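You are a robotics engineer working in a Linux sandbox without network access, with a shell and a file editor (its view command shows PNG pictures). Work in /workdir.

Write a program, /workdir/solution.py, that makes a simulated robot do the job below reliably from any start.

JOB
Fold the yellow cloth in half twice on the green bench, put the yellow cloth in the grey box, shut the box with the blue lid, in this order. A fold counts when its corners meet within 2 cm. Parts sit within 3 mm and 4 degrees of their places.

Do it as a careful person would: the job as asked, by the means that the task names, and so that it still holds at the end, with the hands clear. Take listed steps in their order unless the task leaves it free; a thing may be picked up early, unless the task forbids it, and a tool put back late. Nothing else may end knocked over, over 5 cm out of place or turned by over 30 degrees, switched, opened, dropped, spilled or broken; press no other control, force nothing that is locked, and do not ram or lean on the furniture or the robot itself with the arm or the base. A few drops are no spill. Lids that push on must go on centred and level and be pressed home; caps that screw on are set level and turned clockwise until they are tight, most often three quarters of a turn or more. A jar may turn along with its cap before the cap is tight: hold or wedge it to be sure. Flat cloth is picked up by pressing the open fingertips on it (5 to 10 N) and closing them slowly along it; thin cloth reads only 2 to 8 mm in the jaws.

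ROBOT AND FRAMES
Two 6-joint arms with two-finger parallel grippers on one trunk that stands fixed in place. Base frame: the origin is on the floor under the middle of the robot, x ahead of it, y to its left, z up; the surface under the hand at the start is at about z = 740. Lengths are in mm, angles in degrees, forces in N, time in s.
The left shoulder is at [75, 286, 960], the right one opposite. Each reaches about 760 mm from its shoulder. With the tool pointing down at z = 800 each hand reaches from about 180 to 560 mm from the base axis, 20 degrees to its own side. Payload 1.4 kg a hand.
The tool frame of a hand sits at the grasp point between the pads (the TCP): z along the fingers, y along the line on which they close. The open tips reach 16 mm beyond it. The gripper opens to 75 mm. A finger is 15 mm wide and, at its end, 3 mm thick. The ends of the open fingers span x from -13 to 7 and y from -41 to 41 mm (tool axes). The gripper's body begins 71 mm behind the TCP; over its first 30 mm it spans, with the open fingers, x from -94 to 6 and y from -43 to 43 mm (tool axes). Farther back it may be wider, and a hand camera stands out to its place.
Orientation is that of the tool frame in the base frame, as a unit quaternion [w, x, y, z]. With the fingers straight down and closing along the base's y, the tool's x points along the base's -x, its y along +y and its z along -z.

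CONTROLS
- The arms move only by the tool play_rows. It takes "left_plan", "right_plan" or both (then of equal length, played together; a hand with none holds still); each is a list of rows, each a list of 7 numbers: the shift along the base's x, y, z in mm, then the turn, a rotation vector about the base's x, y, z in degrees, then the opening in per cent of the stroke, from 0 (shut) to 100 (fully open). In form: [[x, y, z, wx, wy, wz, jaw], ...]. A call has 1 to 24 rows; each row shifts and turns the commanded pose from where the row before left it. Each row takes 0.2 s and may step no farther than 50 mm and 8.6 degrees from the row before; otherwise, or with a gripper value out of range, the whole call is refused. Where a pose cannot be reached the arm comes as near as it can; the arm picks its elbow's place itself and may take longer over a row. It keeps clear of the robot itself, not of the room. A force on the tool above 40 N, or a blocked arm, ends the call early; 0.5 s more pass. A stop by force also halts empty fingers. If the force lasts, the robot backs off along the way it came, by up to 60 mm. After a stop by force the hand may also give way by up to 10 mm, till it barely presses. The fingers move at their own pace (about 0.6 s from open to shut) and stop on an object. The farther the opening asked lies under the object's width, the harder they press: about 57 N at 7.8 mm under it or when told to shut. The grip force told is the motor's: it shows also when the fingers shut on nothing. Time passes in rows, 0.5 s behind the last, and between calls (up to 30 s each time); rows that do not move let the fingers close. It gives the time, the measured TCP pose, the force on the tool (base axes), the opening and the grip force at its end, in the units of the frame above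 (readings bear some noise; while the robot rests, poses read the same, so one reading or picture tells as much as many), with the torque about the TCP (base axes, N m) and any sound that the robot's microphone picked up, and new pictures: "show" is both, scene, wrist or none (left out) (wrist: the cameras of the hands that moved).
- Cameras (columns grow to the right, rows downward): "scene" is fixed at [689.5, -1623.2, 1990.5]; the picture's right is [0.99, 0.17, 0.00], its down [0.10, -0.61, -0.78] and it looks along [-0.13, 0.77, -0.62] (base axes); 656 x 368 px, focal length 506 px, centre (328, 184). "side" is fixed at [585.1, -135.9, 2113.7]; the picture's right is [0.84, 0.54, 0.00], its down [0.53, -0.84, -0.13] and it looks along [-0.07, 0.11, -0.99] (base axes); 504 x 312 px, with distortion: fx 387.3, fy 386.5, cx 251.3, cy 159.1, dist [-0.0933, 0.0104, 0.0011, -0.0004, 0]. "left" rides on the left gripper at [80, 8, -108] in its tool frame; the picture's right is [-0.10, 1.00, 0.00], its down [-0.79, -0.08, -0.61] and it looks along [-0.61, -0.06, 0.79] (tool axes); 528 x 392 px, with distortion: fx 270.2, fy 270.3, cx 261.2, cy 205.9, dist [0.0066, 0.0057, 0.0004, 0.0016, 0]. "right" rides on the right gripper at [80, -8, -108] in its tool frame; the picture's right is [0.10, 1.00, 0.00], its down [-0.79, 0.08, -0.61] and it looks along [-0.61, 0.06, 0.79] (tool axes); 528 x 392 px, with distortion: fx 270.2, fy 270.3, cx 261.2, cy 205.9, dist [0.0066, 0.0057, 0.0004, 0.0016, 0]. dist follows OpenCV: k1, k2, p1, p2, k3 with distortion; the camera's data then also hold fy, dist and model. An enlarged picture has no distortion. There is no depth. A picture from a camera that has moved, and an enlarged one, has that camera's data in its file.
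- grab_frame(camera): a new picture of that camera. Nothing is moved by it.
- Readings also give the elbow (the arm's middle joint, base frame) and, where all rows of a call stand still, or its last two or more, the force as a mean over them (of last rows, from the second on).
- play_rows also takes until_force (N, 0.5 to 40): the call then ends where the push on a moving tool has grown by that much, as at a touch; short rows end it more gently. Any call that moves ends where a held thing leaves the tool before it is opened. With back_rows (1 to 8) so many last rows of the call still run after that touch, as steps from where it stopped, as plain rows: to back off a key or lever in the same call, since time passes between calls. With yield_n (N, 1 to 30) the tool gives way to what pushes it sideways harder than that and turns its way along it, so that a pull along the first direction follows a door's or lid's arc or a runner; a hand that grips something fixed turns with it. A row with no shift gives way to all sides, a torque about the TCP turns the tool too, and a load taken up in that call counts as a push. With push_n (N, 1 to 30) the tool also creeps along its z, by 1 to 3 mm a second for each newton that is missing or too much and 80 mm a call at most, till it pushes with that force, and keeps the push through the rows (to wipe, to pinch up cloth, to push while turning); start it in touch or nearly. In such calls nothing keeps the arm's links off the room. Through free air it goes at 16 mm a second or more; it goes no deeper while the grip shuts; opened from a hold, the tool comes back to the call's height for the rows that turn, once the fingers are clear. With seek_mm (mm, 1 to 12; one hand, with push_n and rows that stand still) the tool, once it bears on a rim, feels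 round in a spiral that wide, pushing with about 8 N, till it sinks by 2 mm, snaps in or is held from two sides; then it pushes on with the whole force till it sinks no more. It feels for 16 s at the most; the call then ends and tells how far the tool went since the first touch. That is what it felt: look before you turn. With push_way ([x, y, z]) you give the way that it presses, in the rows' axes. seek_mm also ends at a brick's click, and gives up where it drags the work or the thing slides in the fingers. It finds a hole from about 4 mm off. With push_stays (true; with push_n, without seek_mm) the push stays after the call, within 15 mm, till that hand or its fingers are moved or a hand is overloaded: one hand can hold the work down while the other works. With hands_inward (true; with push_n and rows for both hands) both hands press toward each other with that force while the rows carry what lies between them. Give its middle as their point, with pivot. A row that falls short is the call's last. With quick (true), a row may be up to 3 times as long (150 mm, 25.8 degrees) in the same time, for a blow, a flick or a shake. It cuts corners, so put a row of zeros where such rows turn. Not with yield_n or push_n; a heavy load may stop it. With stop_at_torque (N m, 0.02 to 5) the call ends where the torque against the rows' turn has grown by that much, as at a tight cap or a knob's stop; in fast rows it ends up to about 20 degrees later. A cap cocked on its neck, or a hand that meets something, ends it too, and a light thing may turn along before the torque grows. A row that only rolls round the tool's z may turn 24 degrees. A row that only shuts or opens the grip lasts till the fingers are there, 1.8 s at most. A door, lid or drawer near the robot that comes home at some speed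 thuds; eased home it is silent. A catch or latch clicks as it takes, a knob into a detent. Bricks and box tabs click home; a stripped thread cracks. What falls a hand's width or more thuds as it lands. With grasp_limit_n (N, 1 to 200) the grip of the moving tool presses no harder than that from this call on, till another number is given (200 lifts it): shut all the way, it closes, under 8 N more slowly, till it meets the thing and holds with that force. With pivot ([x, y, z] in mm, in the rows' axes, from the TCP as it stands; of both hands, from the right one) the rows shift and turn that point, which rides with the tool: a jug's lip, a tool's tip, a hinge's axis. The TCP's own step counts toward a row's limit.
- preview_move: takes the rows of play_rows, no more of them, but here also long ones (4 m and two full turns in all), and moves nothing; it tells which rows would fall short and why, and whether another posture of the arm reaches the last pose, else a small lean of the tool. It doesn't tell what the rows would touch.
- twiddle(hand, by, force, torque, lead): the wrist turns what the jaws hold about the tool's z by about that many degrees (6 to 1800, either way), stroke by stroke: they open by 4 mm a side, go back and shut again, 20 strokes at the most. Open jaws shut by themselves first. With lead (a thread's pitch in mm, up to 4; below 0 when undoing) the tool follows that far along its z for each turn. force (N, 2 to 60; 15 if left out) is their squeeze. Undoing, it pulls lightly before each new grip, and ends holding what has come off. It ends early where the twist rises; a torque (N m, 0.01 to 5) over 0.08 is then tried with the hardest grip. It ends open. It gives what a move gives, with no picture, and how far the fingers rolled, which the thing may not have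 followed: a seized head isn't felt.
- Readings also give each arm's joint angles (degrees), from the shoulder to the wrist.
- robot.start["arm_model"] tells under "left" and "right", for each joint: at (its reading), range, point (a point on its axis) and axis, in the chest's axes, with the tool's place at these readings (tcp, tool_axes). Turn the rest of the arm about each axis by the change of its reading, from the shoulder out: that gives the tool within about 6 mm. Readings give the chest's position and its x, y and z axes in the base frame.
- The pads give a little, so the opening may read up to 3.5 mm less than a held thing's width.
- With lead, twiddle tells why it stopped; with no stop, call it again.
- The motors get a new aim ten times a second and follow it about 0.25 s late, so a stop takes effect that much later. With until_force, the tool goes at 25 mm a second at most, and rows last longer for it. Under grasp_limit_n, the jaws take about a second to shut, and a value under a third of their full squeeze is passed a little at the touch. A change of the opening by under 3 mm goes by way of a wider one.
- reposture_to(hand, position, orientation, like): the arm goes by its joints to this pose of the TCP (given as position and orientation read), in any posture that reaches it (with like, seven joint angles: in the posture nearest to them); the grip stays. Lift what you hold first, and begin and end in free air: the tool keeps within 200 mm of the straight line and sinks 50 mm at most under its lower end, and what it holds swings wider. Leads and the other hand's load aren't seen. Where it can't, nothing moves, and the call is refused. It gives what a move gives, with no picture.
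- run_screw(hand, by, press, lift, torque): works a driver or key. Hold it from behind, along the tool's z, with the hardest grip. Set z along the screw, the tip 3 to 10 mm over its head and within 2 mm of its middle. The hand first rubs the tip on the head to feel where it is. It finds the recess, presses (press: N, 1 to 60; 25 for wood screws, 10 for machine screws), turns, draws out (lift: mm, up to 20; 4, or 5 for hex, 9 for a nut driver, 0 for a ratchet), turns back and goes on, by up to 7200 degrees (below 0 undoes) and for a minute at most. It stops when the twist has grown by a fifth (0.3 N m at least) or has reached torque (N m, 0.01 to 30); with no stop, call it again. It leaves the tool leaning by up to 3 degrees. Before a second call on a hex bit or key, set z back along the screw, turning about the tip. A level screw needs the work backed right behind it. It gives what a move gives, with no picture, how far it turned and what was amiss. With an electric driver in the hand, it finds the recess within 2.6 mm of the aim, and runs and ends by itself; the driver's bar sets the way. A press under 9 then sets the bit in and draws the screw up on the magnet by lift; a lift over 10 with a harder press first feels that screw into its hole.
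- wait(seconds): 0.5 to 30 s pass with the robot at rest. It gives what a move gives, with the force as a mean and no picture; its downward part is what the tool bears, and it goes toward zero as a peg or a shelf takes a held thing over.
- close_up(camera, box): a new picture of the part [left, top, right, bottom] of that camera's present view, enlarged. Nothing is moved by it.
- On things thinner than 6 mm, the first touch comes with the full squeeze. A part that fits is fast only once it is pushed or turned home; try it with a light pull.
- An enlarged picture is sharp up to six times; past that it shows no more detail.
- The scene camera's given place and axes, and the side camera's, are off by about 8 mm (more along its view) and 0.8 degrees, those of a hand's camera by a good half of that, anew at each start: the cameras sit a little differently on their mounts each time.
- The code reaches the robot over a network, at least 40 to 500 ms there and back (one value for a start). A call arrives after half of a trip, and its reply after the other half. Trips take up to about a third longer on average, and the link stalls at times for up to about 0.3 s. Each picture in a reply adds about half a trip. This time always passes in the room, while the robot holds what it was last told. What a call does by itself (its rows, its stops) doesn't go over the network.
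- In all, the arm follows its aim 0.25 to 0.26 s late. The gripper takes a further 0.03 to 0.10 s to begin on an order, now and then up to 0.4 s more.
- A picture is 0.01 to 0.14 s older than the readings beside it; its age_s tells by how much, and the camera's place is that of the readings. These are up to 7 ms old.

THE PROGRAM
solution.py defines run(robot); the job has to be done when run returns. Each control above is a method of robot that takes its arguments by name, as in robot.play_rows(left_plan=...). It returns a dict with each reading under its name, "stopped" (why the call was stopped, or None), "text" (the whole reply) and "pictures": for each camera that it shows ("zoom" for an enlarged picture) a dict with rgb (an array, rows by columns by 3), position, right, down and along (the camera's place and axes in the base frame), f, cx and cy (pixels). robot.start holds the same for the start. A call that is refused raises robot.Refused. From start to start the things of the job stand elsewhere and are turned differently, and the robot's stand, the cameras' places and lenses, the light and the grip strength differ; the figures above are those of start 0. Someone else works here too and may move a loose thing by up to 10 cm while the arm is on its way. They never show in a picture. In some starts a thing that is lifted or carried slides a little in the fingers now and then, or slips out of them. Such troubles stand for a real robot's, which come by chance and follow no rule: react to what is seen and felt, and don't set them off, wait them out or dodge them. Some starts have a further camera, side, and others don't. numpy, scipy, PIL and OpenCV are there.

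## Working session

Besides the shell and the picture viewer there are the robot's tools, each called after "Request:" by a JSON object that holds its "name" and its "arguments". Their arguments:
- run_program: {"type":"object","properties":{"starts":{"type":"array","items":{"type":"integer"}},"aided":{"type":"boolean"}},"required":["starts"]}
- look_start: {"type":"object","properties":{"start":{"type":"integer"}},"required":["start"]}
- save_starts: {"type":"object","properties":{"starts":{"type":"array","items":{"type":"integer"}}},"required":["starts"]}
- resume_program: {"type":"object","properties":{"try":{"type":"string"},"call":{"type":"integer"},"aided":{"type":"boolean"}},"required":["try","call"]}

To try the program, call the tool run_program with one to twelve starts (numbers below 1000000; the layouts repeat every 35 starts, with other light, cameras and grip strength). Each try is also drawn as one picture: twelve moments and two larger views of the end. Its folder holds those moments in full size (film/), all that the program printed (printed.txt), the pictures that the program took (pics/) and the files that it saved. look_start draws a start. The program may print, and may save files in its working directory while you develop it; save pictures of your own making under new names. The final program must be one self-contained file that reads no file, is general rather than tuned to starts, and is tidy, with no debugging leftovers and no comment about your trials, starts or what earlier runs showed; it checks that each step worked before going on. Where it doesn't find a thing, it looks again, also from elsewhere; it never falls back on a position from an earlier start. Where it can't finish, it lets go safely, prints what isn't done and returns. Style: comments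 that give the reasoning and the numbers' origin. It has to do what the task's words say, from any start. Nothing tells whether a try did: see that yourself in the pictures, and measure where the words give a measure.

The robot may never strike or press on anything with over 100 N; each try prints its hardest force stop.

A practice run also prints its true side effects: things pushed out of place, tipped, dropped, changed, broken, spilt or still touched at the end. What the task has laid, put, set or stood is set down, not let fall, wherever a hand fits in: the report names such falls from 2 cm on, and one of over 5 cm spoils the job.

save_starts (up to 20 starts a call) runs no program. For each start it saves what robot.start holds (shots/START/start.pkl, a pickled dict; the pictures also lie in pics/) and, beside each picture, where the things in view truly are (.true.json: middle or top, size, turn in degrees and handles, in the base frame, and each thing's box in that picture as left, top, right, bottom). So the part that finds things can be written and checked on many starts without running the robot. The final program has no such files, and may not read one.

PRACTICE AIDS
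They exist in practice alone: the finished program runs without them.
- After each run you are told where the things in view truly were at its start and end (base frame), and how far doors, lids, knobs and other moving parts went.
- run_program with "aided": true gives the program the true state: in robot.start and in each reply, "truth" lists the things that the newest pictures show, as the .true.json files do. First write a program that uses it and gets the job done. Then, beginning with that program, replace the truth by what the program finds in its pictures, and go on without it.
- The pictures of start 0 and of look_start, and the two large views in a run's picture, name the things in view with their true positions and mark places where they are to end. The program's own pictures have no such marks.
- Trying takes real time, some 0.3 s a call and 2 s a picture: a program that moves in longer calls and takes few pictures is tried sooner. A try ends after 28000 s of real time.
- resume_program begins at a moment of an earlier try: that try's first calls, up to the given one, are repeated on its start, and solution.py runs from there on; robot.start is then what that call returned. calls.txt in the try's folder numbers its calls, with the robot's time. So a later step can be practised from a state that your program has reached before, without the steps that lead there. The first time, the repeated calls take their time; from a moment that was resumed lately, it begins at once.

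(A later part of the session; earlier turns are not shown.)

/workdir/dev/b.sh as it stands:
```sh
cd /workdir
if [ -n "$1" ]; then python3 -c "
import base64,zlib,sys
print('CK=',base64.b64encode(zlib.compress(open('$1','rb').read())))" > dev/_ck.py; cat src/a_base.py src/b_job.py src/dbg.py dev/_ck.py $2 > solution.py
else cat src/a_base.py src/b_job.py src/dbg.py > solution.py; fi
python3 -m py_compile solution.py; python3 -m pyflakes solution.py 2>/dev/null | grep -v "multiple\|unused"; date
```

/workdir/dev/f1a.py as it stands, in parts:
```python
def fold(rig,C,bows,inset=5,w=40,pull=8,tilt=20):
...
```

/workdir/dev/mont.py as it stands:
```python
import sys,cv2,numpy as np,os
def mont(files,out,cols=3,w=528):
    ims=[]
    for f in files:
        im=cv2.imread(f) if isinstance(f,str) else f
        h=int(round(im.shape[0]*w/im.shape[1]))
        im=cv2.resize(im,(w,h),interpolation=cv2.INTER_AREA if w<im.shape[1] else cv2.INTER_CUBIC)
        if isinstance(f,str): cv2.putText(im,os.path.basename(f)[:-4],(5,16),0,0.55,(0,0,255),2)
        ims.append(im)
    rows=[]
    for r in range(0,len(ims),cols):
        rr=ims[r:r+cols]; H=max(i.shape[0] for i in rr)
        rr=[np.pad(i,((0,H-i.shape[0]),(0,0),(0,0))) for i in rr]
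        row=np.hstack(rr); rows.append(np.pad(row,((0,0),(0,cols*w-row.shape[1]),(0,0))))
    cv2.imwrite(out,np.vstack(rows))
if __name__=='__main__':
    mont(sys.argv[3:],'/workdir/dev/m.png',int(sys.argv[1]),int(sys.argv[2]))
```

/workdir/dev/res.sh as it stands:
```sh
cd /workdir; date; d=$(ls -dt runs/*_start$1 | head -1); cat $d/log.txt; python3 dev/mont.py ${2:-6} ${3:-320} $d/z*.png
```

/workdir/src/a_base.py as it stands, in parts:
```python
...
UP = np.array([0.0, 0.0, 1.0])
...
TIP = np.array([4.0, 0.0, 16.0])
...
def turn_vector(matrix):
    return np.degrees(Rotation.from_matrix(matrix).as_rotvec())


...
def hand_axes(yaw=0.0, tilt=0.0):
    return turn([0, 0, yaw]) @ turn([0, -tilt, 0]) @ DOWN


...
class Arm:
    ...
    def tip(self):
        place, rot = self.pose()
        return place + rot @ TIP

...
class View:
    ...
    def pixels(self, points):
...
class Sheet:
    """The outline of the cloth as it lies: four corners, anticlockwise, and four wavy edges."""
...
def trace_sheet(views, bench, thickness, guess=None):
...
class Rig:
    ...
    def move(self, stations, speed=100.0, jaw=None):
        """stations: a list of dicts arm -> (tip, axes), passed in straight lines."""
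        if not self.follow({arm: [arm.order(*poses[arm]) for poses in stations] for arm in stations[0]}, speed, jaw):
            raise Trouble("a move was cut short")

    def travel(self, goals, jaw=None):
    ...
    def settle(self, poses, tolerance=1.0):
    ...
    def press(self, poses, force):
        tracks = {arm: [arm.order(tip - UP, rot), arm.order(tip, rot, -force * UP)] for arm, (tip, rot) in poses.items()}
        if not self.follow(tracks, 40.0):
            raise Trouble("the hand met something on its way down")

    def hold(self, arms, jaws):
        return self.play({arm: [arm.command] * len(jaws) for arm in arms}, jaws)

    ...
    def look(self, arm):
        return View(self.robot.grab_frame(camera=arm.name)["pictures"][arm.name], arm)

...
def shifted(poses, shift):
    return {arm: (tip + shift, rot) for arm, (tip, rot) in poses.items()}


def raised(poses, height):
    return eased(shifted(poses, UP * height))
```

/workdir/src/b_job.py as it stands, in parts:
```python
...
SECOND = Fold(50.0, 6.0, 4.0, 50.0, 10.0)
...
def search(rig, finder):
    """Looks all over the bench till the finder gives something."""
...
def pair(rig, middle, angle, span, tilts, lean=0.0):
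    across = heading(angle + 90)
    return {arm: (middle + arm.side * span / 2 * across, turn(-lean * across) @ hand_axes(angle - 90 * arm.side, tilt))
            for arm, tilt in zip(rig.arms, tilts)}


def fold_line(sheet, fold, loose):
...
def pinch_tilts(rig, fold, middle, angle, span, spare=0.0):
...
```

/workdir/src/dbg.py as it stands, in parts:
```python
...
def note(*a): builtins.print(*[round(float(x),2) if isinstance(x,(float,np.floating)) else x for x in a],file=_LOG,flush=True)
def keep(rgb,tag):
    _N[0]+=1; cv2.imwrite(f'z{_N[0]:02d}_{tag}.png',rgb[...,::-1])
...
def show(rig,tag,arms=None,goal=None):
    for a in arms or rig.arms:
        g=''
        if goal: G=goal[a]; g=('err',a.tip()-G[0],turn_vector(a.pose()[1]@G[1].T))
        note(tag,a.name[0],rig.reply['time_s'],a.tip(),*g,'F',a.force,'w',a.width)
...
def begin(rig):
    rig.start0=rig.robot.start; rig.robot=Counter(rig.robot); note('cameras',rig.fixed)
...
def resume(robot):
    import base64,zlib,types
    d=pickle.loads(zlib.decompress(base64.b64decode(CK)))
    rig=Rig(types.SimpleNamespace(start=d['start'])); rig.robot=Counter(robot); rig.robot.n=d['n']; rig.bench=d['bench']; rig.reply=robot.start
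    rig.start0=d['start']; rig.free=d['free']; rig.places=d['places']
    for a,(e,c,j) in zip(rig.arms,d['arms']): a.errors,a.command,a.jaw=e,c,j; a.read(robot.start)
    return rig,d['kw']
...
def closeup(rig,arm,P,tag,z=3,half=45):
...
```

View /workdir/dev/m.png

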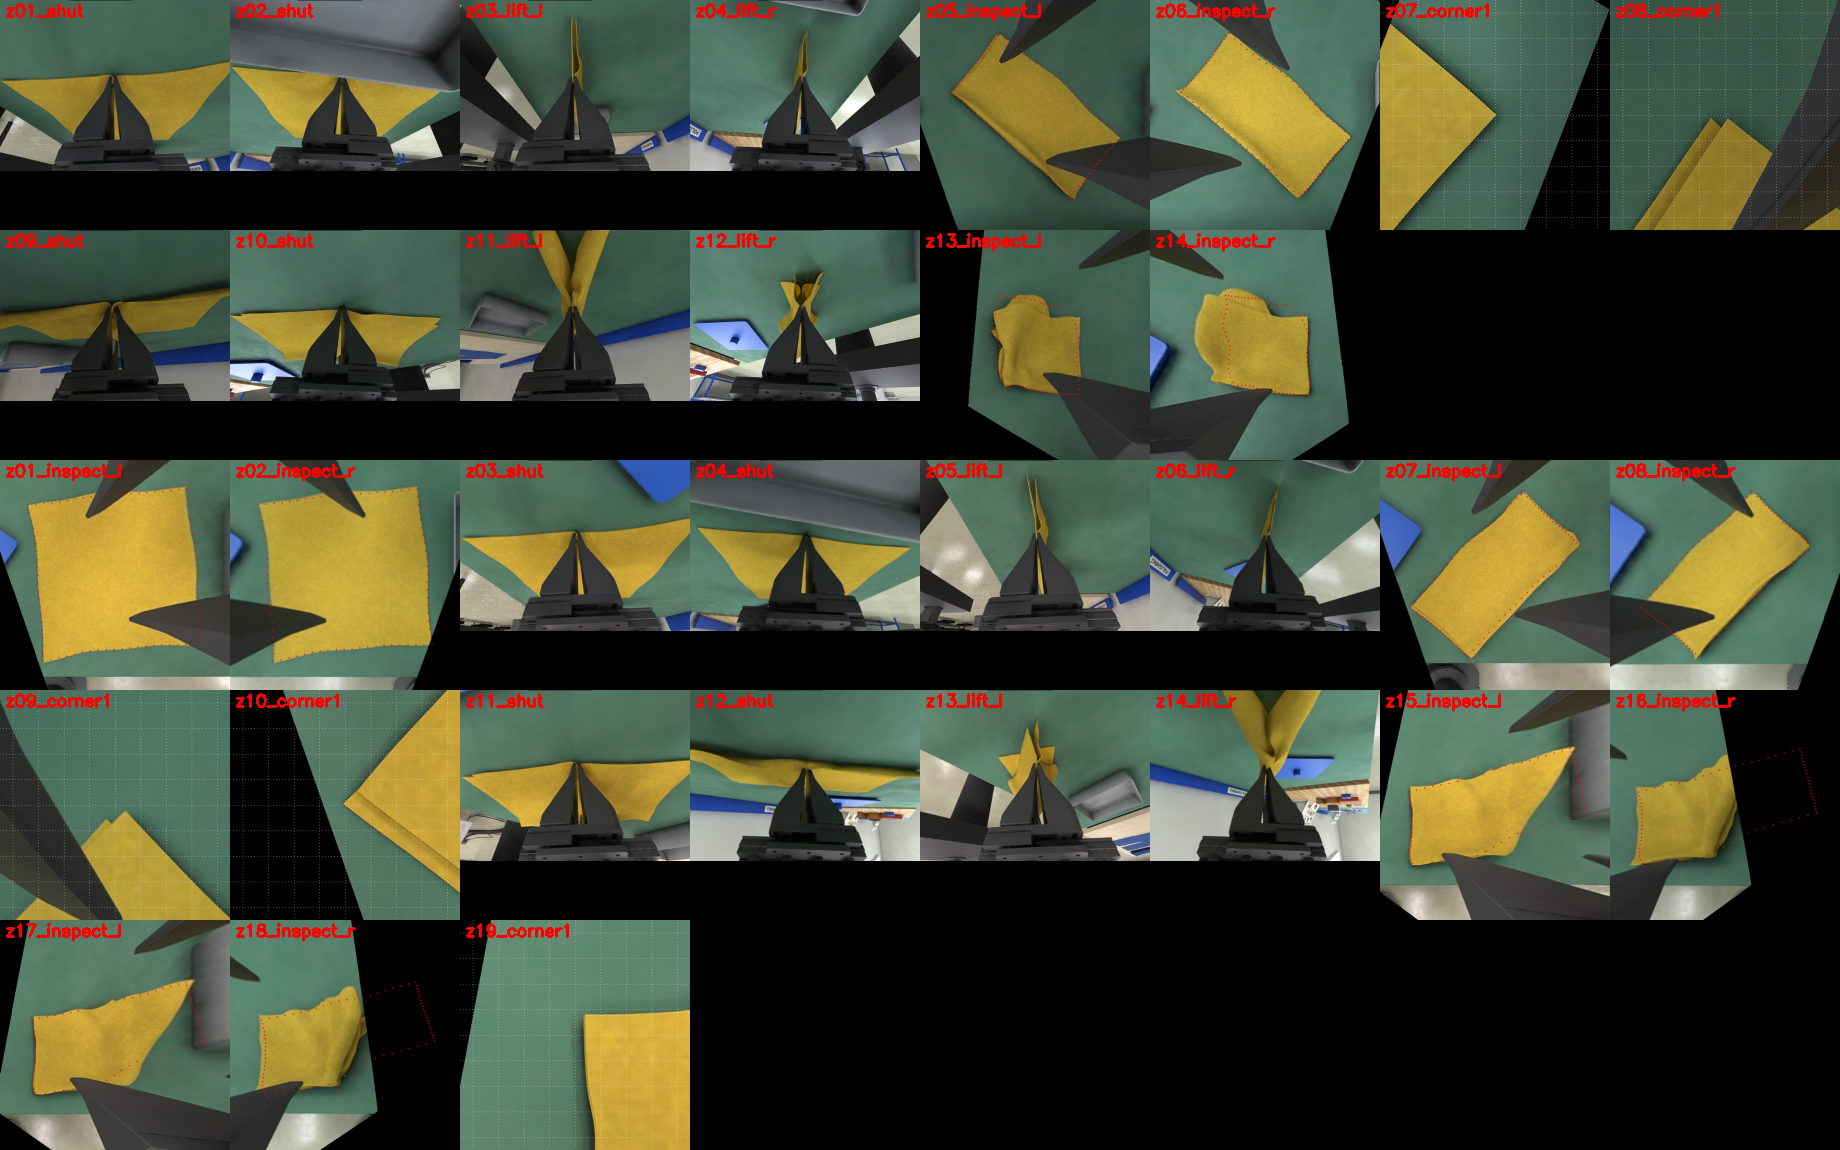

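```bash
cd /workdir && ls runs; ls runs/016_start1 runs/015_start1 | head -60; cat runs/016_start1/log.txt | cut -c1-200; cat dev/e9.py; python3 dev/mont.py 4 450 runs/017_start7/z1[1-5]*.png runs/017_start27/z1[345]*.png
```

```text
003_start0
004_start1
004_start12
005_start1
006_start1
007_start1
008_start1
009_start1
010_start1
011_start1
012_start1
012_start7
013_start1
014_start1
015_start1
016_start1
017_start0
017_start1
017_start27
017_start7
runs/015_start1:
calls.txt
f2.ck
film
film.png
log.txt
pics
printed.txt
solution.py
z01_f2hover_l.png
z02_f2hover_r.png
z03_f2shut_l.png
z04_f2shut_r.png
z05_f2lift_l.png
z06_f2lift_r.png
z07_f2down_l.png
z08_f2down_r.png
z09_f2laid_l.png
z10_f2laid_r.png
z11_f2up_l.png
z12_f2up_r.png
z13_packet_l.png
z14_packet_r.png
z15_corner.png

runs/016_start1:
calls.txt
f2.ck
film
film.png
log.txt
pics
printed.txt
solution.py
z01_f2hover_l.png
z02_f2hover_r.png
z03_f2shut_l.png
z04_f2shut_r.png
z05_f2lift_l.png
z06_f2lift_r.png
z07_f2laid_l.png
z08_f2laid_r.png
z09_f2up_l.png
z10_f2up_r.png
z11_packet_l.png
z12_packet_r.png
z13_corner.png
f2 sheet [[261.0, -88.0], [352.0, -191.0], [575.0, 12.0], [480.0, 118.0]] [137.9 300.9 142.6 300.8] (array([416.8, -33.9, 740.6]), np.float64(43.22416159880695), np.float64(136.7594721896794))
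low l 66.1 [370.7  16.8 748.2] err [0.7 0.9 0.6] [0.2 0.3 0.3] F [-0.2  1.8  0. ] w 50.2
low r 66.1 [464.9 -86.3 750.9] err [ 1.2 -2.6  3.3] [ 0.  -0.4 -0. ] F [-0.5  0.   0.9] w 49.7
settle l 67.1 [371.2  14.5 748.3] err [ 1.2 -1.5  0.7] [-0.3 -0.3  0. ] F [ 0.4 -0.7  0.8] w 50.2
settle r 67.1 [463.  -83.7 746.5] err [-0.6  0.  -1.1] [-0.1 -0.2  0.1] F [-0.2 -0.7  0.1] w 49.7
settle l 68.2 [369.8  16.  747.6] err [-0.2  0.1 -0. ] [ 0.1  0.  -0.1] F [-0.5  0.7  0. ] w 50.2
settle r 68.2 [463.  -82.9 746.3] err [-0.6  0.8 -1.3] [-0.1  0.3 -0. ] F [-4.3 -3.4 -0.5] w 49.7
settle r 69.2 [463.1 -84.  744.6] err [-0.6 -0.3 -3. ] [ 0.1  0.3 -0. ] F [ 1.1  0.4 -0.4] w 49.7
press l 71.3 [369.   16.7 741.9] err [-1.   0.8  1.3] [ 0.3  0.2 -0.1] F [-0.7  0.7  9.2] w 50.2
press r 71.3 [463.4 -82.9 740.6] err [-0.2  0.8 -0. ] [ 0.3  0.  -0. ] F [ 0.1 -0.3  7.8] w 49.7
stopped stopped in row 8 (left hand): the held thing left the tool; the commanded pose is now the measured one []
press l 77.2 [370.1  13.2 742.5] err [ 0.1 -2.8  1.9] [-0.3 -0.6 -0.4] F [-0.2  0.9  7.7] w 3.2
press r 77.2 [465.2 -81.4 741. ] err [1.6 2.3 0.4] [ 0.3 -0.3 -0. ] F [-0.2  0.5  7.9] w 3.7
shut l 78.4 [370.3  13.9 741.8] err [ 0.3 -2.   1.2] [-0.2 -0.5 -0.3] F [-0.  -0.1  8.2] w 3.2
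shut r 78.4 [465.2 -81.4 741. ] err [1.6 2.3 0.4] [ 0.3 -0.3 -0. ] F [ 0.  -0.2  7.3] w 3.7
lift l 83.3 [367.3  19.5 880.1] F [ 0.4 -1.5  0.4] w 3.1
lift r 83.3 [461.5 -83.1 879.9] F [5.  2.9 0.3] w 3.5
turned l 86.9 [545.7  22.1 882.6] err [-7.6  1.7 -1.8] [ 1.  -0.1  0.8] F [-2.2  0.7 -0.7] w 3.1
turned r 86.9 [ 551.6 -118.2  880.5] err [-1.8  2.1 -3.9] [0.  0.4 0.5] F [3.9 2.  0.6] w 3.5
laid l 92.4 [381.3  20.  752.8] err [-2.3 -0.3 -2.8] [0.2 0.2 0.4] F [-0.4 -0.3  0.2] w 2.9
laid r 92.4 [ 383.9 -115.7  755.7] err [0.3 4.6 0.1] [0.6 0.2 0.5] F [-0.2  0.7  1.1] w 3.4
packet sheet [[365.0, -119.0], [507.0, -141.0], [514.0, 15.0], [368.0, 20.0]] [143.7 155.7 145.3 139.2]
CHECKPOINT f2 call 69
def run(robot):
    rig,kw=resume(robot); L,R=rig.arms
    S=Sheet(kw['C'],kw['bows']); k=S.facing(heading(0)); n=S.normals[k]; yaw=bearing(n)+90
    w=50; bite=40; tilt=10
    P=S.on_edge(k)-n*(bite-w/2)+3*UP
    G={R:(P,hand_axes(yaw,tilt))}
    rig.travel({L:viewpoint(L,P+[-30,0,50],380,-20,30),**raised(G,80)},jaw=w); snap(rig,R,'hover'); snap(rig,L,'hover')
    pinch(rig,G,w,6); snap(rig,R,'shut'); snap(rig,L,'shut')
    at=lambda p,y=yaw:eased({R:(np.array(p,float),hand_axes(y,tilt))})
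    rig.move(at(P+[-15,0,50]),70); snap(rig,L,'l50')
    rig.move(at(P+[-60,0,150]),70); show(rig,'lift',[R]); snap(rig,R,'lift'); snap(rig,L,'lift'); zoom(rig,'scene',P+[-60,0,90],150,'lift')
    B=np.array([450,-370,744.]); drop=128
    rig.move(at(P+[-60,0,205]),70)
    rig.move(at(B+[-76,0,205],90),100); snap(rig,R,'over')
    end=B+[56,0,0]
    rig.move(at(end+[-drop-8,0,drop+12],90),60); snap(rig,R,'in')
    rig.move({R:[at(end+[-drop+5,0,drop-12],90)[R],at(end+[-drop/2,0,drop/2],90)[R]]},50); snap(rig,R,'half'); zoom(rig,'scene',B,160,'half')
    rig.move(at(end+[0,0,14],90),50); snap(rig,R,'laid'); show(rig,'laid',[R])
    rig.hold([R],[5,10,16,16])
    rig.move(at(end+[0,0,110],90),60); snap(rig,R,'up')
    rig.travel({R:viewpoint(R,B,300,0)},jaw=75); snap(rig,R,'end')
    rig.travel({R:(np.array([280,-200,950.]),hand_axes())})
    checkpoint(rig,'in')
    zoom(rig,'side',B,130,'end');zoom(rig,'scene',B,130,'end')
```

View /workdir/dev/m.png

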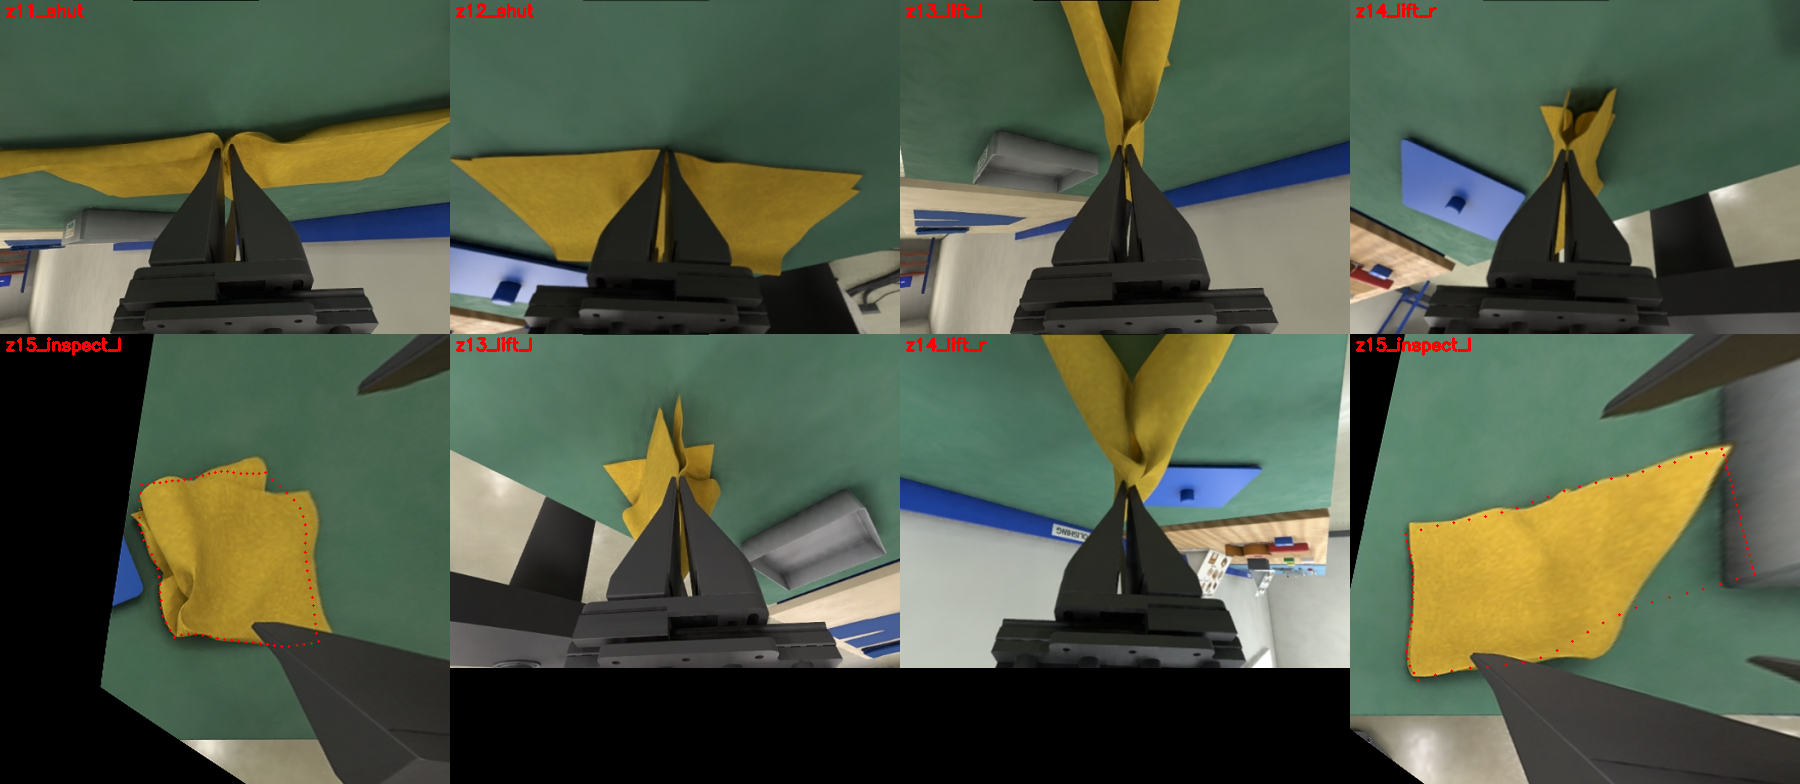

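```bash
cd /workdir && cat >> src/dbg.py <<'EOF'
def tipzoom(rig,arm,tag,w=70):
    v=View(rig.start0['pictures'][arm.name],arm); c=v.pixels(arm.tip())[0]
    pic=rig.robot.close_up(camera=arm.name,box=[int(c[0]-w*1.3),int(c[1]-w*0.8),int(c[0]+w*1.3),int(c[1]+w*0.8)])['pictures']['zoom']
    keep(pic['rgb'],tag+'_'+arm.name[0])
EOF
sed -i 's/note("STOPPED", self.reply\["time_s"\], stopped, \[k for k in self.reply\["text"\].split("\\n") if "out of reach" in k\], /note("STOPPED", self.reply["time_s"], [k for k in self.reply["text"].split("\\n") if not re.match("(left|right|chest|time)[_ ][a-z_ ]*:", k)], /' src/a_base.py
cat > dev/e10.py <<'EOF'
def run(robot):
    rig,kw=resume(robot); L,R=rig.arms
    sheet=Sheet(*kw['sheet']); loose=kw['loose']; fold=SECOND
    middle,angle,span=fold_line(sheet,fold,loose); tilts=pinch_tilts(rig,fold,middle,angle,span,4)
    rig.travel(raised(pair(rig, middle, angle, span + 30, tilts), 100), fold.opening)
    views=[rig.look(a) for a in rig.arms]
    sheet = trace_sheet(views, rig.bench, fold.thickness, sheet.corners)
    middle, angle, span = fold_line(sheet, fold, loose)
    grips=pair(rig,middle,angle,span,tilts); arms=rig.arms
    for a in arms: closeup(rig,a,grips[a][0]*[1,1,0]+UP*rig.bench,'edge')
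    rig.move([raised(grips, 60), shifted(grips, 7 * UP)], 80, 50)
    rig.settle(shifted(grips, 7 * UP))
    rig.press(grips,7)
    for a in arms: tipzoom(rig,a,'press')
    for js in ([45,40,35],[30,25,20],[15,10],[5,0,0,0]):
        rig.hold(arms,js); show(rig,'c',arms,grips)
        for a in arms: tipzoom(rig,a,f'w{js[-1]}')
    rig.move([grips,shifted(grips,30*UP)],60)
    for a in arms: tipzoom(rig,a,'up')
EOF
bash dev/b.sh runs/017_start7/s1_61.ck dev/e10.py
```

```text
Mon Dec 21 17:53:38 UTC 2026
```

Request:
{"name": "resume_program", "arguments": {"try": "017_start7", "call": 61, "aided": true}}

```text
start 7: the program ran to its end; ended at 146 s after 26 calls; force stops 0; side effects: gc cloth is still touched; picture: runs/018_start7/film.png
truly, at the start (base frame, mm): yellow cloth middle [515.0, -38.0, 741.0]; green bench top [649.0, -50.0, 740.0], turned -90.0 degrees; box top [500.0, -370.0, 744.0], turned -90.0 degrees; blue lid middle [479.0, 251.0, 758.0], turned -159.0 degrees; grey box middle [500.0, -370.0, 762.0], turned -90.0 degrees
truly, at the end (base frame, mm): yellow cloth middle [542.0, -2.0, 757.0]; green bench top [649.0, -50.0, 740.0], turned -90.0 degrees; box top [500.0, -370.0, 744.0], turned -90.0 degrees; blue lid middle [479.0, 251.0, 758.0], turned -159.0 degrees; grey box middle [500.0, -370.0, 762.0], turned -90.0 degrees
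```

```bash
cd /workdir && bash dev/res.sh 7 4 450 | cut -c1-200
```

```text
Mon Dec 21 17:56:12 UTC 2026
  [moved] 62 117.6 yellow cloth [546.0, 4.0, 752.0] 
  [moved] 62 117.6 blue lid [479.0, 251.0, 758.0] -159.0
  [moved] 62 117.6 grey box [500.0, -370.0, 762.0] -90.0
settled l 125.6 [473.7  13.6 747.2] err [-0.6  0.  -0.2] [-0.  -0.1 -0.1] F [-1.1  0.3 -0.6] w 49.6
settled r 125.6 [ 507.5 -130.2  746. ] err [ 0.1 -0.3 -1.5] [-0.2 -0.1 -0.1] F [-1.1  0.2  0.1] w 49.7
c l 131.7 [475.9  14.3 741.1] err [1.5 0.8 0.7] [ 0.  -0.6 -0.2] F [-0.6  0.4  7.9] w 34.5
c r 131.7 [ 512.  -128.3  739.8] err [ 4.6  1.5 -0.7] [ 0.2 -1.  -0.2] F [-1.7 -0.2  7.5] w 33.8
c l 134.8 [478.5  14.7 741.4] err [4.1 1.2 0.9] [ 0.1 -1.1 -0.2] F [-0.1  0.2  7.7] w 19.7
c r 134.8 [ 515.6 -127.2  740.7] err [8.2 2.6 0.3] [ 0.4 -1.7  0.3] F [0.1 0.5 7. ] w 19.8
c l 137.5 [479.8  13.9 741.9] err [5.5 0.3 1.4] [-0.1 -1.4 -0.1] F [ 0.  -0.1  7. ] w 9.7
c r 137.5 [ 517.1 -126.6  740.4] err [ 9.7  3.3 -0.1] [ 0.6 -2.2  0.1] F [0.2 0.3 7.2] w 10.0
c l 140.6 [479.7  13.6 741.8] err [5.3 0.1 1.3] [ 0.  -1.5 -0.1] F [0.6 0.2 7.4] w 1.8
c r 140.6 [ 516.3 -127.9  740.3] err [ 8.9  2.  -0.1] [ 0.4 -1.7 -0. ] F [-1.1 -0.2  6.7] w 2.6
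  [moved] 85 144.3 yellow cloth [542.0, -2.0, 757.0] 
```

View /workdir/dev/m.png

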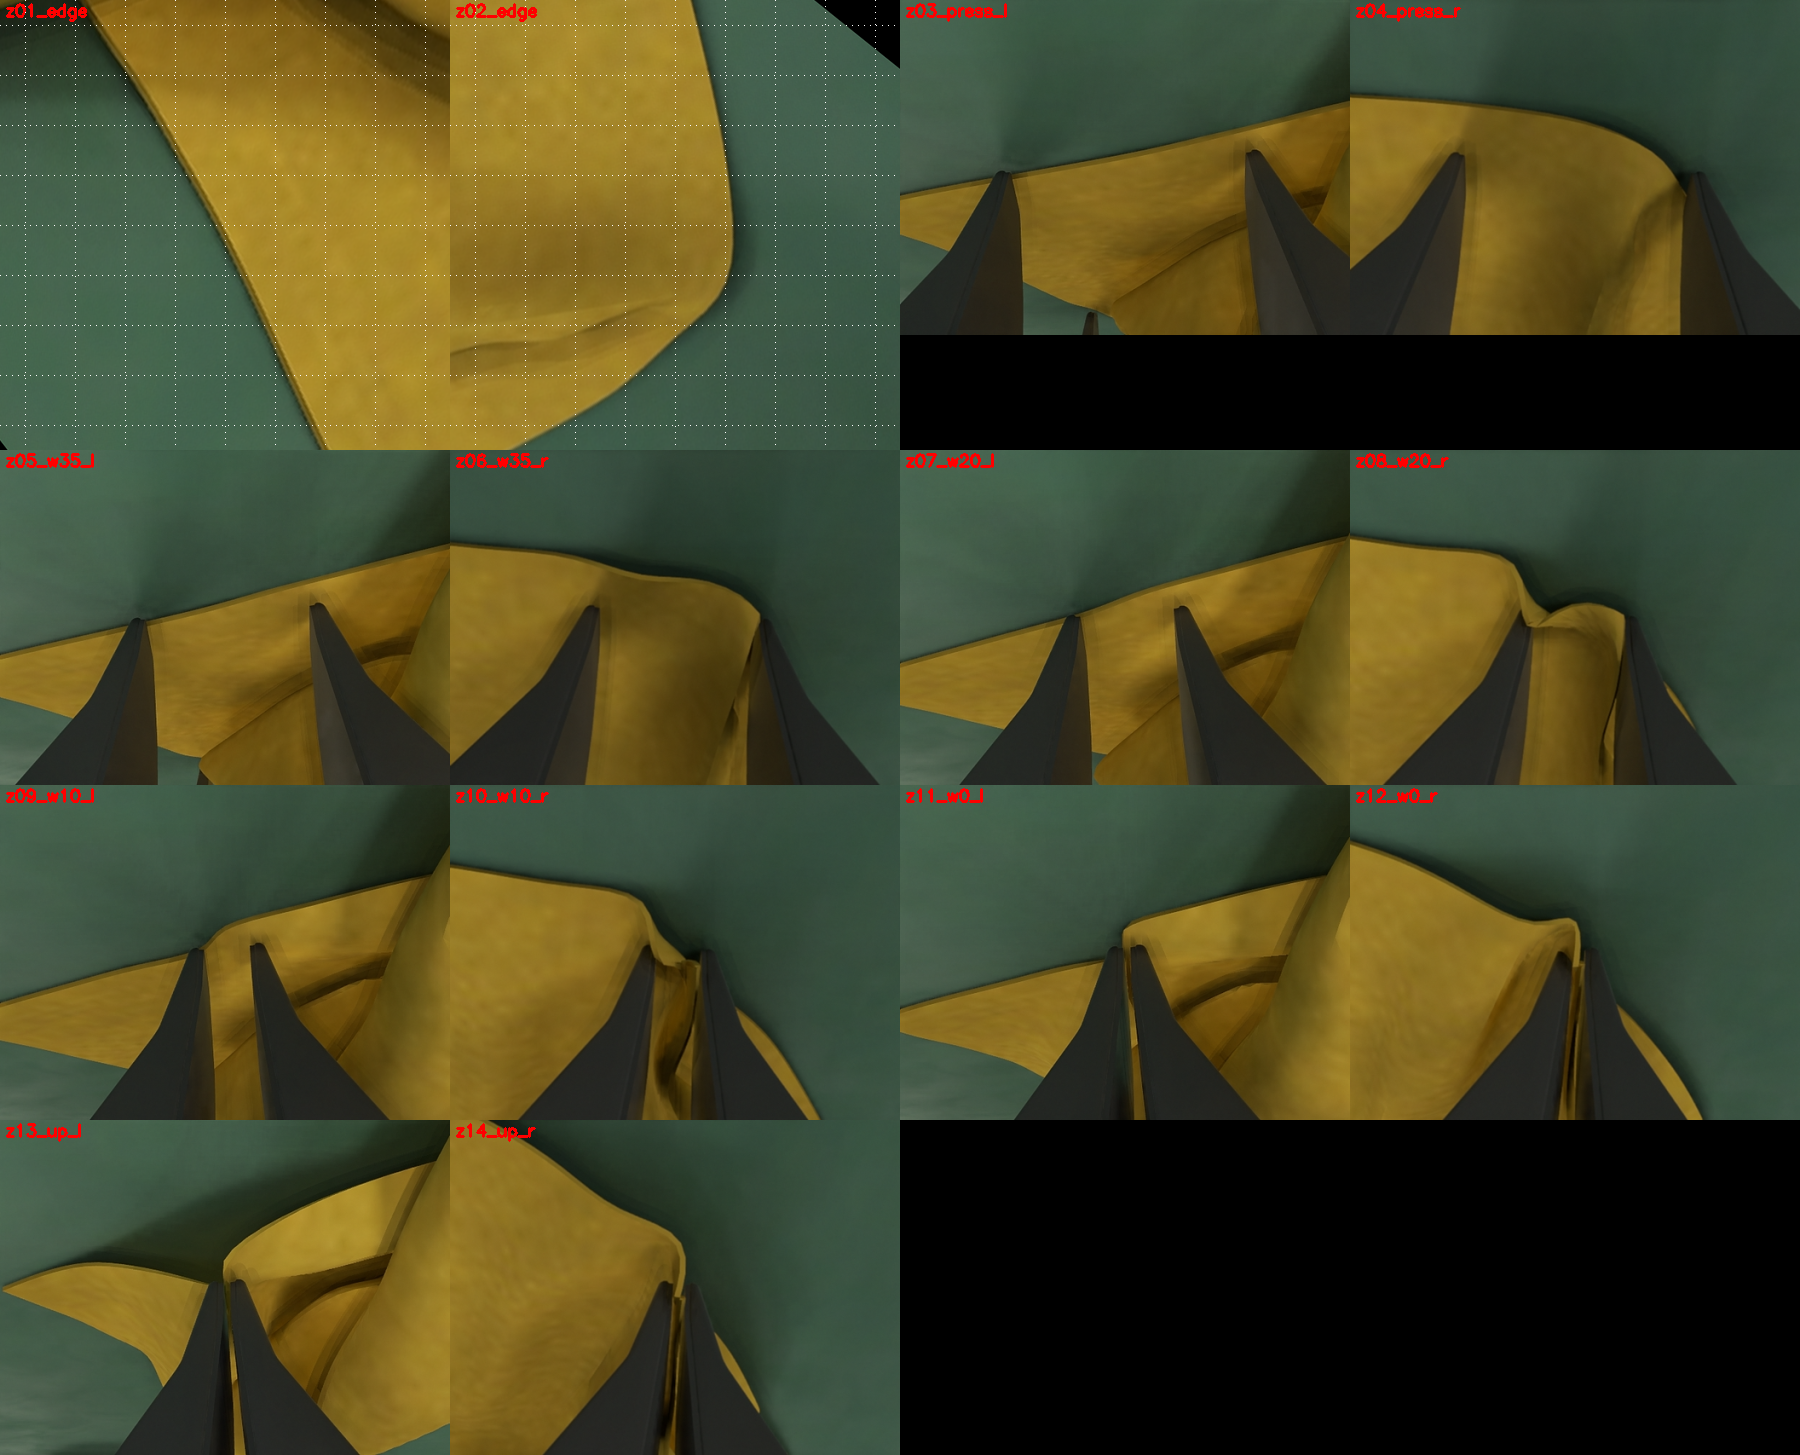

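```bash
cd /workdir && bash dev/b.sh runs/017_start27/s1_53.ck dev/e10.py
```

```text
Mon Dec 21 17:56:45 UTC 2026
```

Request:
{"name": "resume_program", "arguments": {"try": "017_start27", "call": 53, "aided": true}}

```text
start 27: the program crashed; ended at 85 s after 5 calls; force stops 0; side effects: none; picture: runs/019_start27/film.png
truly, at the start (base frame, mm): yellow cloth middle [583.0, 47.0, 741.0]; green bench top [699.0, 50.0, 740.0], turned -90.0 degrees; box top [550.0, -270.0, 744.0], turned -90.0 degrees; blue lid middle [559.0, 362.0, 758.0], turned 145.0 degrees; grey box middle [550.0, -270.0, 762.0], turned -90.0 degrees
truly, at the end (base frame, mm): yellow cloth middle [463.0, 143.0, 748.0]; green bench top [699.0, 50.0, 740.0], turned -90.0 degrees; box top [550.0, -270.0, 744.0], turned -90.0 degrees; blue lid middle [559.0, 362.0, 758.0], turned 145.0 degrees; grey box middle [550.0, -270.0, 762.0], turned -90.0 degrees
Traceback (most recent call last):
  File "solution.py", line 1214, in run
    rig.move([raised(grips, 60), shifted(grips, 7 * UP)], 80, 50)
    ~~~~~~~~^^^^^^^^^^^^^^^^^^^^^^^^^^^^^^^^^^^^^^^^^^^^^^^^^^^^^
  File "solution.py", line 565, in move
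    if not self.follow({arm: [arm.order(*poses[arm]) for poses in stations] for arm in stations[0]}, speed, jaw):
                              ~~~~~~~~~^^^^^^^^^^^^^
  File "solution.py", line 193, in order
    angles = self.aim(tip, rot)
  File "solution.py", line 189, in aim
    raise Trouble(f"the {self.name} hand cannot reach {np.round(tip)}")
<run_path>.Trouble: the left hand cannot reach [576. 156. 748.]
```

```bash
cd /workdir && bash dev/res.sh 27 4 400 | cut -c1-200
```

```text
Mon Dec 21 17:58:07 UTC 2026
  [moved] 54 83.6 yellow cloth [463.0, 143.0, 748.0] 
  [moved] 54 83.6 blue lid [559.0, 362.0, 758.0] 145.0
  [moved] 54 83.6 grey box [550.0, -270.0, 762.0] -90.0
```

View /workdir/dev/m.png

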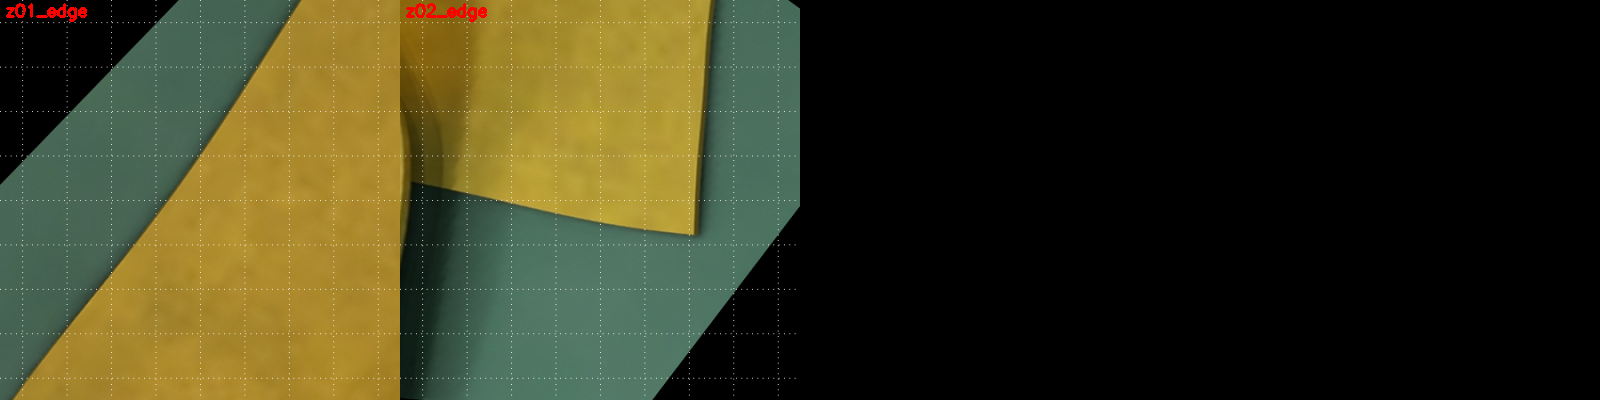

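View /workdir/runs/019_start27/film.png

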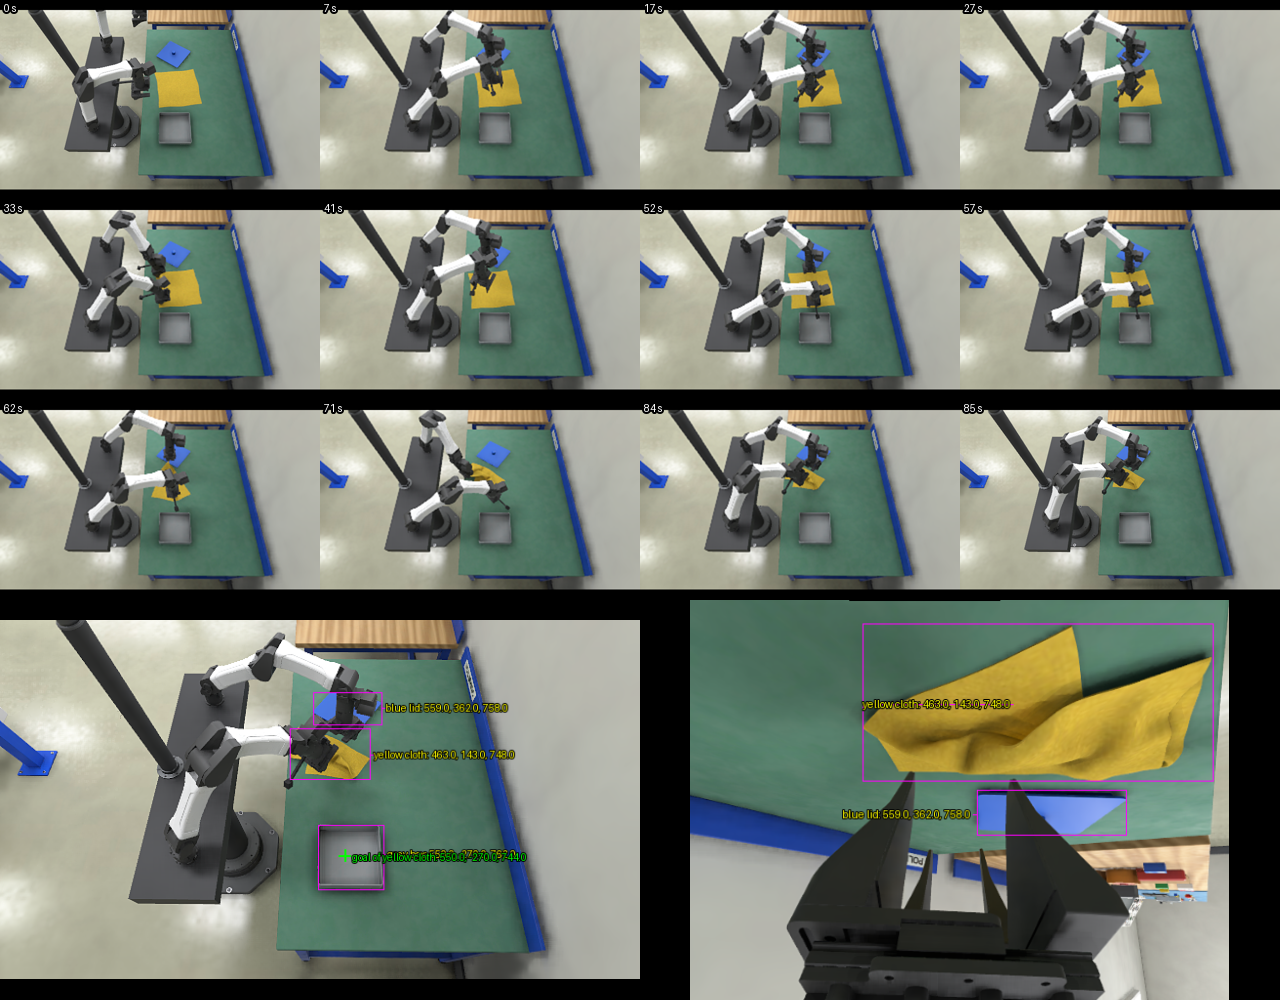

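```bash
cd /workdir && paste runs/017_start27/calls.txt runs/019_start27/calls.txt | sed -n 17,58p; ls runs/019_start27 runs/019_start27/film; cat runs/019_start27/printed.txt | head
```

```text
17 17.9 s grab_frame	17 17.5 s grab_frame
18 27.5 s play_rows	18 27.0 s play_rows
19 29.9 s play_rows	19 29.4 s play_rows
20 32.0 s play_rows	20 31.5 s play_rows
21 33.8 s play_rows	21 33.2 s play_rows
22 35.9 s play_rows	22 35.4 s play_rows
23 38.3 s play_rows	23 37.9 s play_rows
24 41.1 s play_rows	24 40.5 s play_rows
25 41.3 s grab_frame	25 40.6 s grab_frame
26 41.5 s grab_frame	26 40.9 s grab_frame
27 43.0 s play_rows	27 42.3 s play_rows
28 46.5 s play_rows	28 46.1 s play_rows
29 46.6 s grab_frame	29 46.2 s grab_frame
30 46.9 s grab_frame	30 46.4 s grab_frame
31 49.2 s play_rows	31 48.8 s play_rows
32 50.3 s play_rows	32 49.9 s play_rows
33 51.4 s play_rows	33 51.0 s play_rows
34 52.6 s play_rows	34 52.0 s play_rows
35 52.8 s grab_frame	35 52.1 s grab_frame
36 53.0 s grab_frame	36 52.4 s grab_frame
37 55.0 s play_rows	37 54.4 s play_rows
38 58.0 s play_rows	38 57.2 s play_rows
39 58.2 s grab_frame	39 57.3 s grab_frame
40 58.4 s grab_frame	40 57.5 s grab_frame
41 59.8 s play_rows	41 58.9 s play_rows
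42 62.9 s play_rows	42 62.0 s play_rows
43 63.0 s grab_frame	43 62.2 s grab_frame
44 63.3 s grab_frame	44 62.4 s grab_frame
45 67.1 s play_rows	45 65.9 s play_rows
46 72.6 s play_rows	46 71.5 s play_rows
47 73.6 s play_rows	47 72.4 s play_rows
48 75.3 s play_rows	48 74.1 s play_rows
49 77.8 s play_rows	49 76.6 s play_rows
50 80.5 s play_rows	50 79.2 s play_rows
51 80.6 s grab_frame	51 79.3 s grab_frame
52 80.8 s grab_frame	52 79.6 s grab_frame
53 82.3 s play_rows	53 81.1 s play_rows
54 82.5 s close_up	54 83.6 s play_rows
55 82.9 s close_up	55 83.7 s grab_frame
56 85.6 s play_rows	56 84.0 s grab_frame
57 85.8 s grab_frame	57 84.5 s close_up
58 86.0 s grab_frame	58 84.9 s close_up
runs/019_start27:
calls.txt
film
film.png
log.txt
pics
printed.txt
solution.py
z01_edge.png
z02_edge.png

runs/019_start27/film:
00_0s.png
01_7s.png
02_17s.png
03_27s.png
04_33s.png
05_41s.png
06_52s.png
07_57s.png
08_62s.png
09_71s.png
10_84s.png
11_85s.png
Traceback (most recent call last):
  File "solution.py", line 1214, in run
    rig.move([raised(grips, 60), shifted(grips, 7 * UP)], 80, 50)
    ~~~~~~~~^^^^^^^^^^^^^^^^^^^^^^^^^^^^^^^^^^^^^^^^^^^^^^^^^^^^^
  File "solution.py", line 565, in move
    if not self.follow({arm: [arm.order(*poses[arm]) for poses in stations] for arm in stations[0]}, speed, jaw):
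```

```bash
cd /workdir && cat > dev/x.sh <<'EOF'
cd /workdir; cat src/a_base.py src/b_job.py src/dbg.py $1 > solution.py; python3 -m py_compile solution.py; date
EOF
cat > dev/e11.py <<'EOF'
def run(robot):
    rig=Rig(robot); begin(rig); L,R=rig.arms
    def txt(r): return [k for k in r['text'].split('\n') if not re.match("(left|right|chest|time)[_ ][a-z_ ]*:", k)], {k:v for k,v in r.items() if k not in('text','pictures','truth') and not k.startswith(('left_','right_','chest'))}
    rig.travel({L:(np.array([400,250,860.]),hand_axes()),R:(np.array([400,-250,860.]),hand_axes())})
    show(rig,'a')
    # preview of body limit
    def prev(tracks):
        plans={}
        for arm,tr in tracks.items():
            c=arm.command; rows=[]
            for p in tr:
                p=(p[0]-p[1]@TIP,p[1])
                rows.append([*(p[0]-c[0]).tolist(),*turn_vector(p[1]@c[1].T).tolist(),50.]); c=p
            plans[arm.name+'_plan']=rows
        return robot.preview_move(**plans)
    first=True
    for z in (755,860):
      for yaw,tilt in ((0,0),(0,15),(0,30),(0,50),(-45,15),(-45,35),(-90,15),(45,15)):
        out=[]
        for y in (0,100):
            xs=np.arange(400,170,-10.)
            r=prev({L:[(np.array([x,y,z]),hand_axes(yaw,tilt)) for x in xs]})
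            if first: note(txt(r)); first=False
            m=re.search(r'row (\d+)[^;\n]*',r['text']); out.append((xs[int(m.group(1))-1],m.group(0)[:60]) if m else None)
        note(z,yaw,tilt,out)
    note(txt(prev({L:[(np.array([400,100,860.]),hand_axes())],R:[(np.array([400,-100,860.]),hand_axes())]})))
    note(txt(prev({L:[(np.array([400,y,860.]),hand_axes()) for y in range(120,20,-10)],R:[(np.array([400,-y,860.]),hand_axes()) for y in range(120,20,-10)]})))
    # out of reach semantics
    r=robot.play_rows(left_plan=[[0,-25,0,0,0,0,100]]*9,right_plan=[[0,25,0,0,0,0,100]]*9); note(txt(r),r['left_position'],r['right_position'])
    r=robot.play_rows(left_plan=[[0,25,0,0,0,0,100]]*9,right_plan=[[0,-25,0,0,0,0,100]]*9); note(txt(r),r['left_position'],r['right_position'])
    r=robot.play_rows(left_plan=[[-25,0,0,0,0,0,100]]*8); note(txt(r),r['left_position'],r['right_position'])
    r=robot.play_rows(left_plan=[[25,0,0,0,0,0,100]]*8); note(txt(r),r['left_position'],r['right_position'])
    r=robot.reposture_to(hand='left',position=[400,250,880],orientation=[0,0,1,0]); note(txt(r),r['left_position'],r['time_s'])
    r=robot.play_rows(left_plan=[[0,0,0,0,0,0,100]]*2); note(txt(r),r['left_position'],r['right_position'])
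EOF
bash dev/x.sh dev/e11.py
```

```text
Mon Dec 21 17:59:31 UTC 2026
```

Request:
{"name": "run_program", "arguments": {"starts": [1], "aided": true}}

```text
start 1: the program ran to its end; ended at 17 s after 41 calls; force stops 0; side effects: none; picture: runs/020_start1/film.png
truly, at the start (base frame, mm): yellow cloth middle [479.0, -72.0, 741.0]; green bench top [599.0, -50.0, 740.0], turned -90.0 degrees; box top [450.0, -370.0, 744.0], turned -90.0 degrees; blue lid middle [436.0, 246.0, 758.0], turned 1.0 degrees; grey box middle [450.0, -370.0, 762.0], turned -90.0 degrees
truly, at the end (base frame, mm): yellow cloth middle [479.0, -72.0, 741.0]; green bench top [599.0, -50.0, 740.0], turned -90.0 degrees; box top [450.0, -370.0, 744.0], turned -90.0 degrees; blue lid middle [436.0, 246.0, 758.0], turned 1.0 degrees; grey box middle [450.0, -370.0, 762.0], turned -90.0 degrees
```

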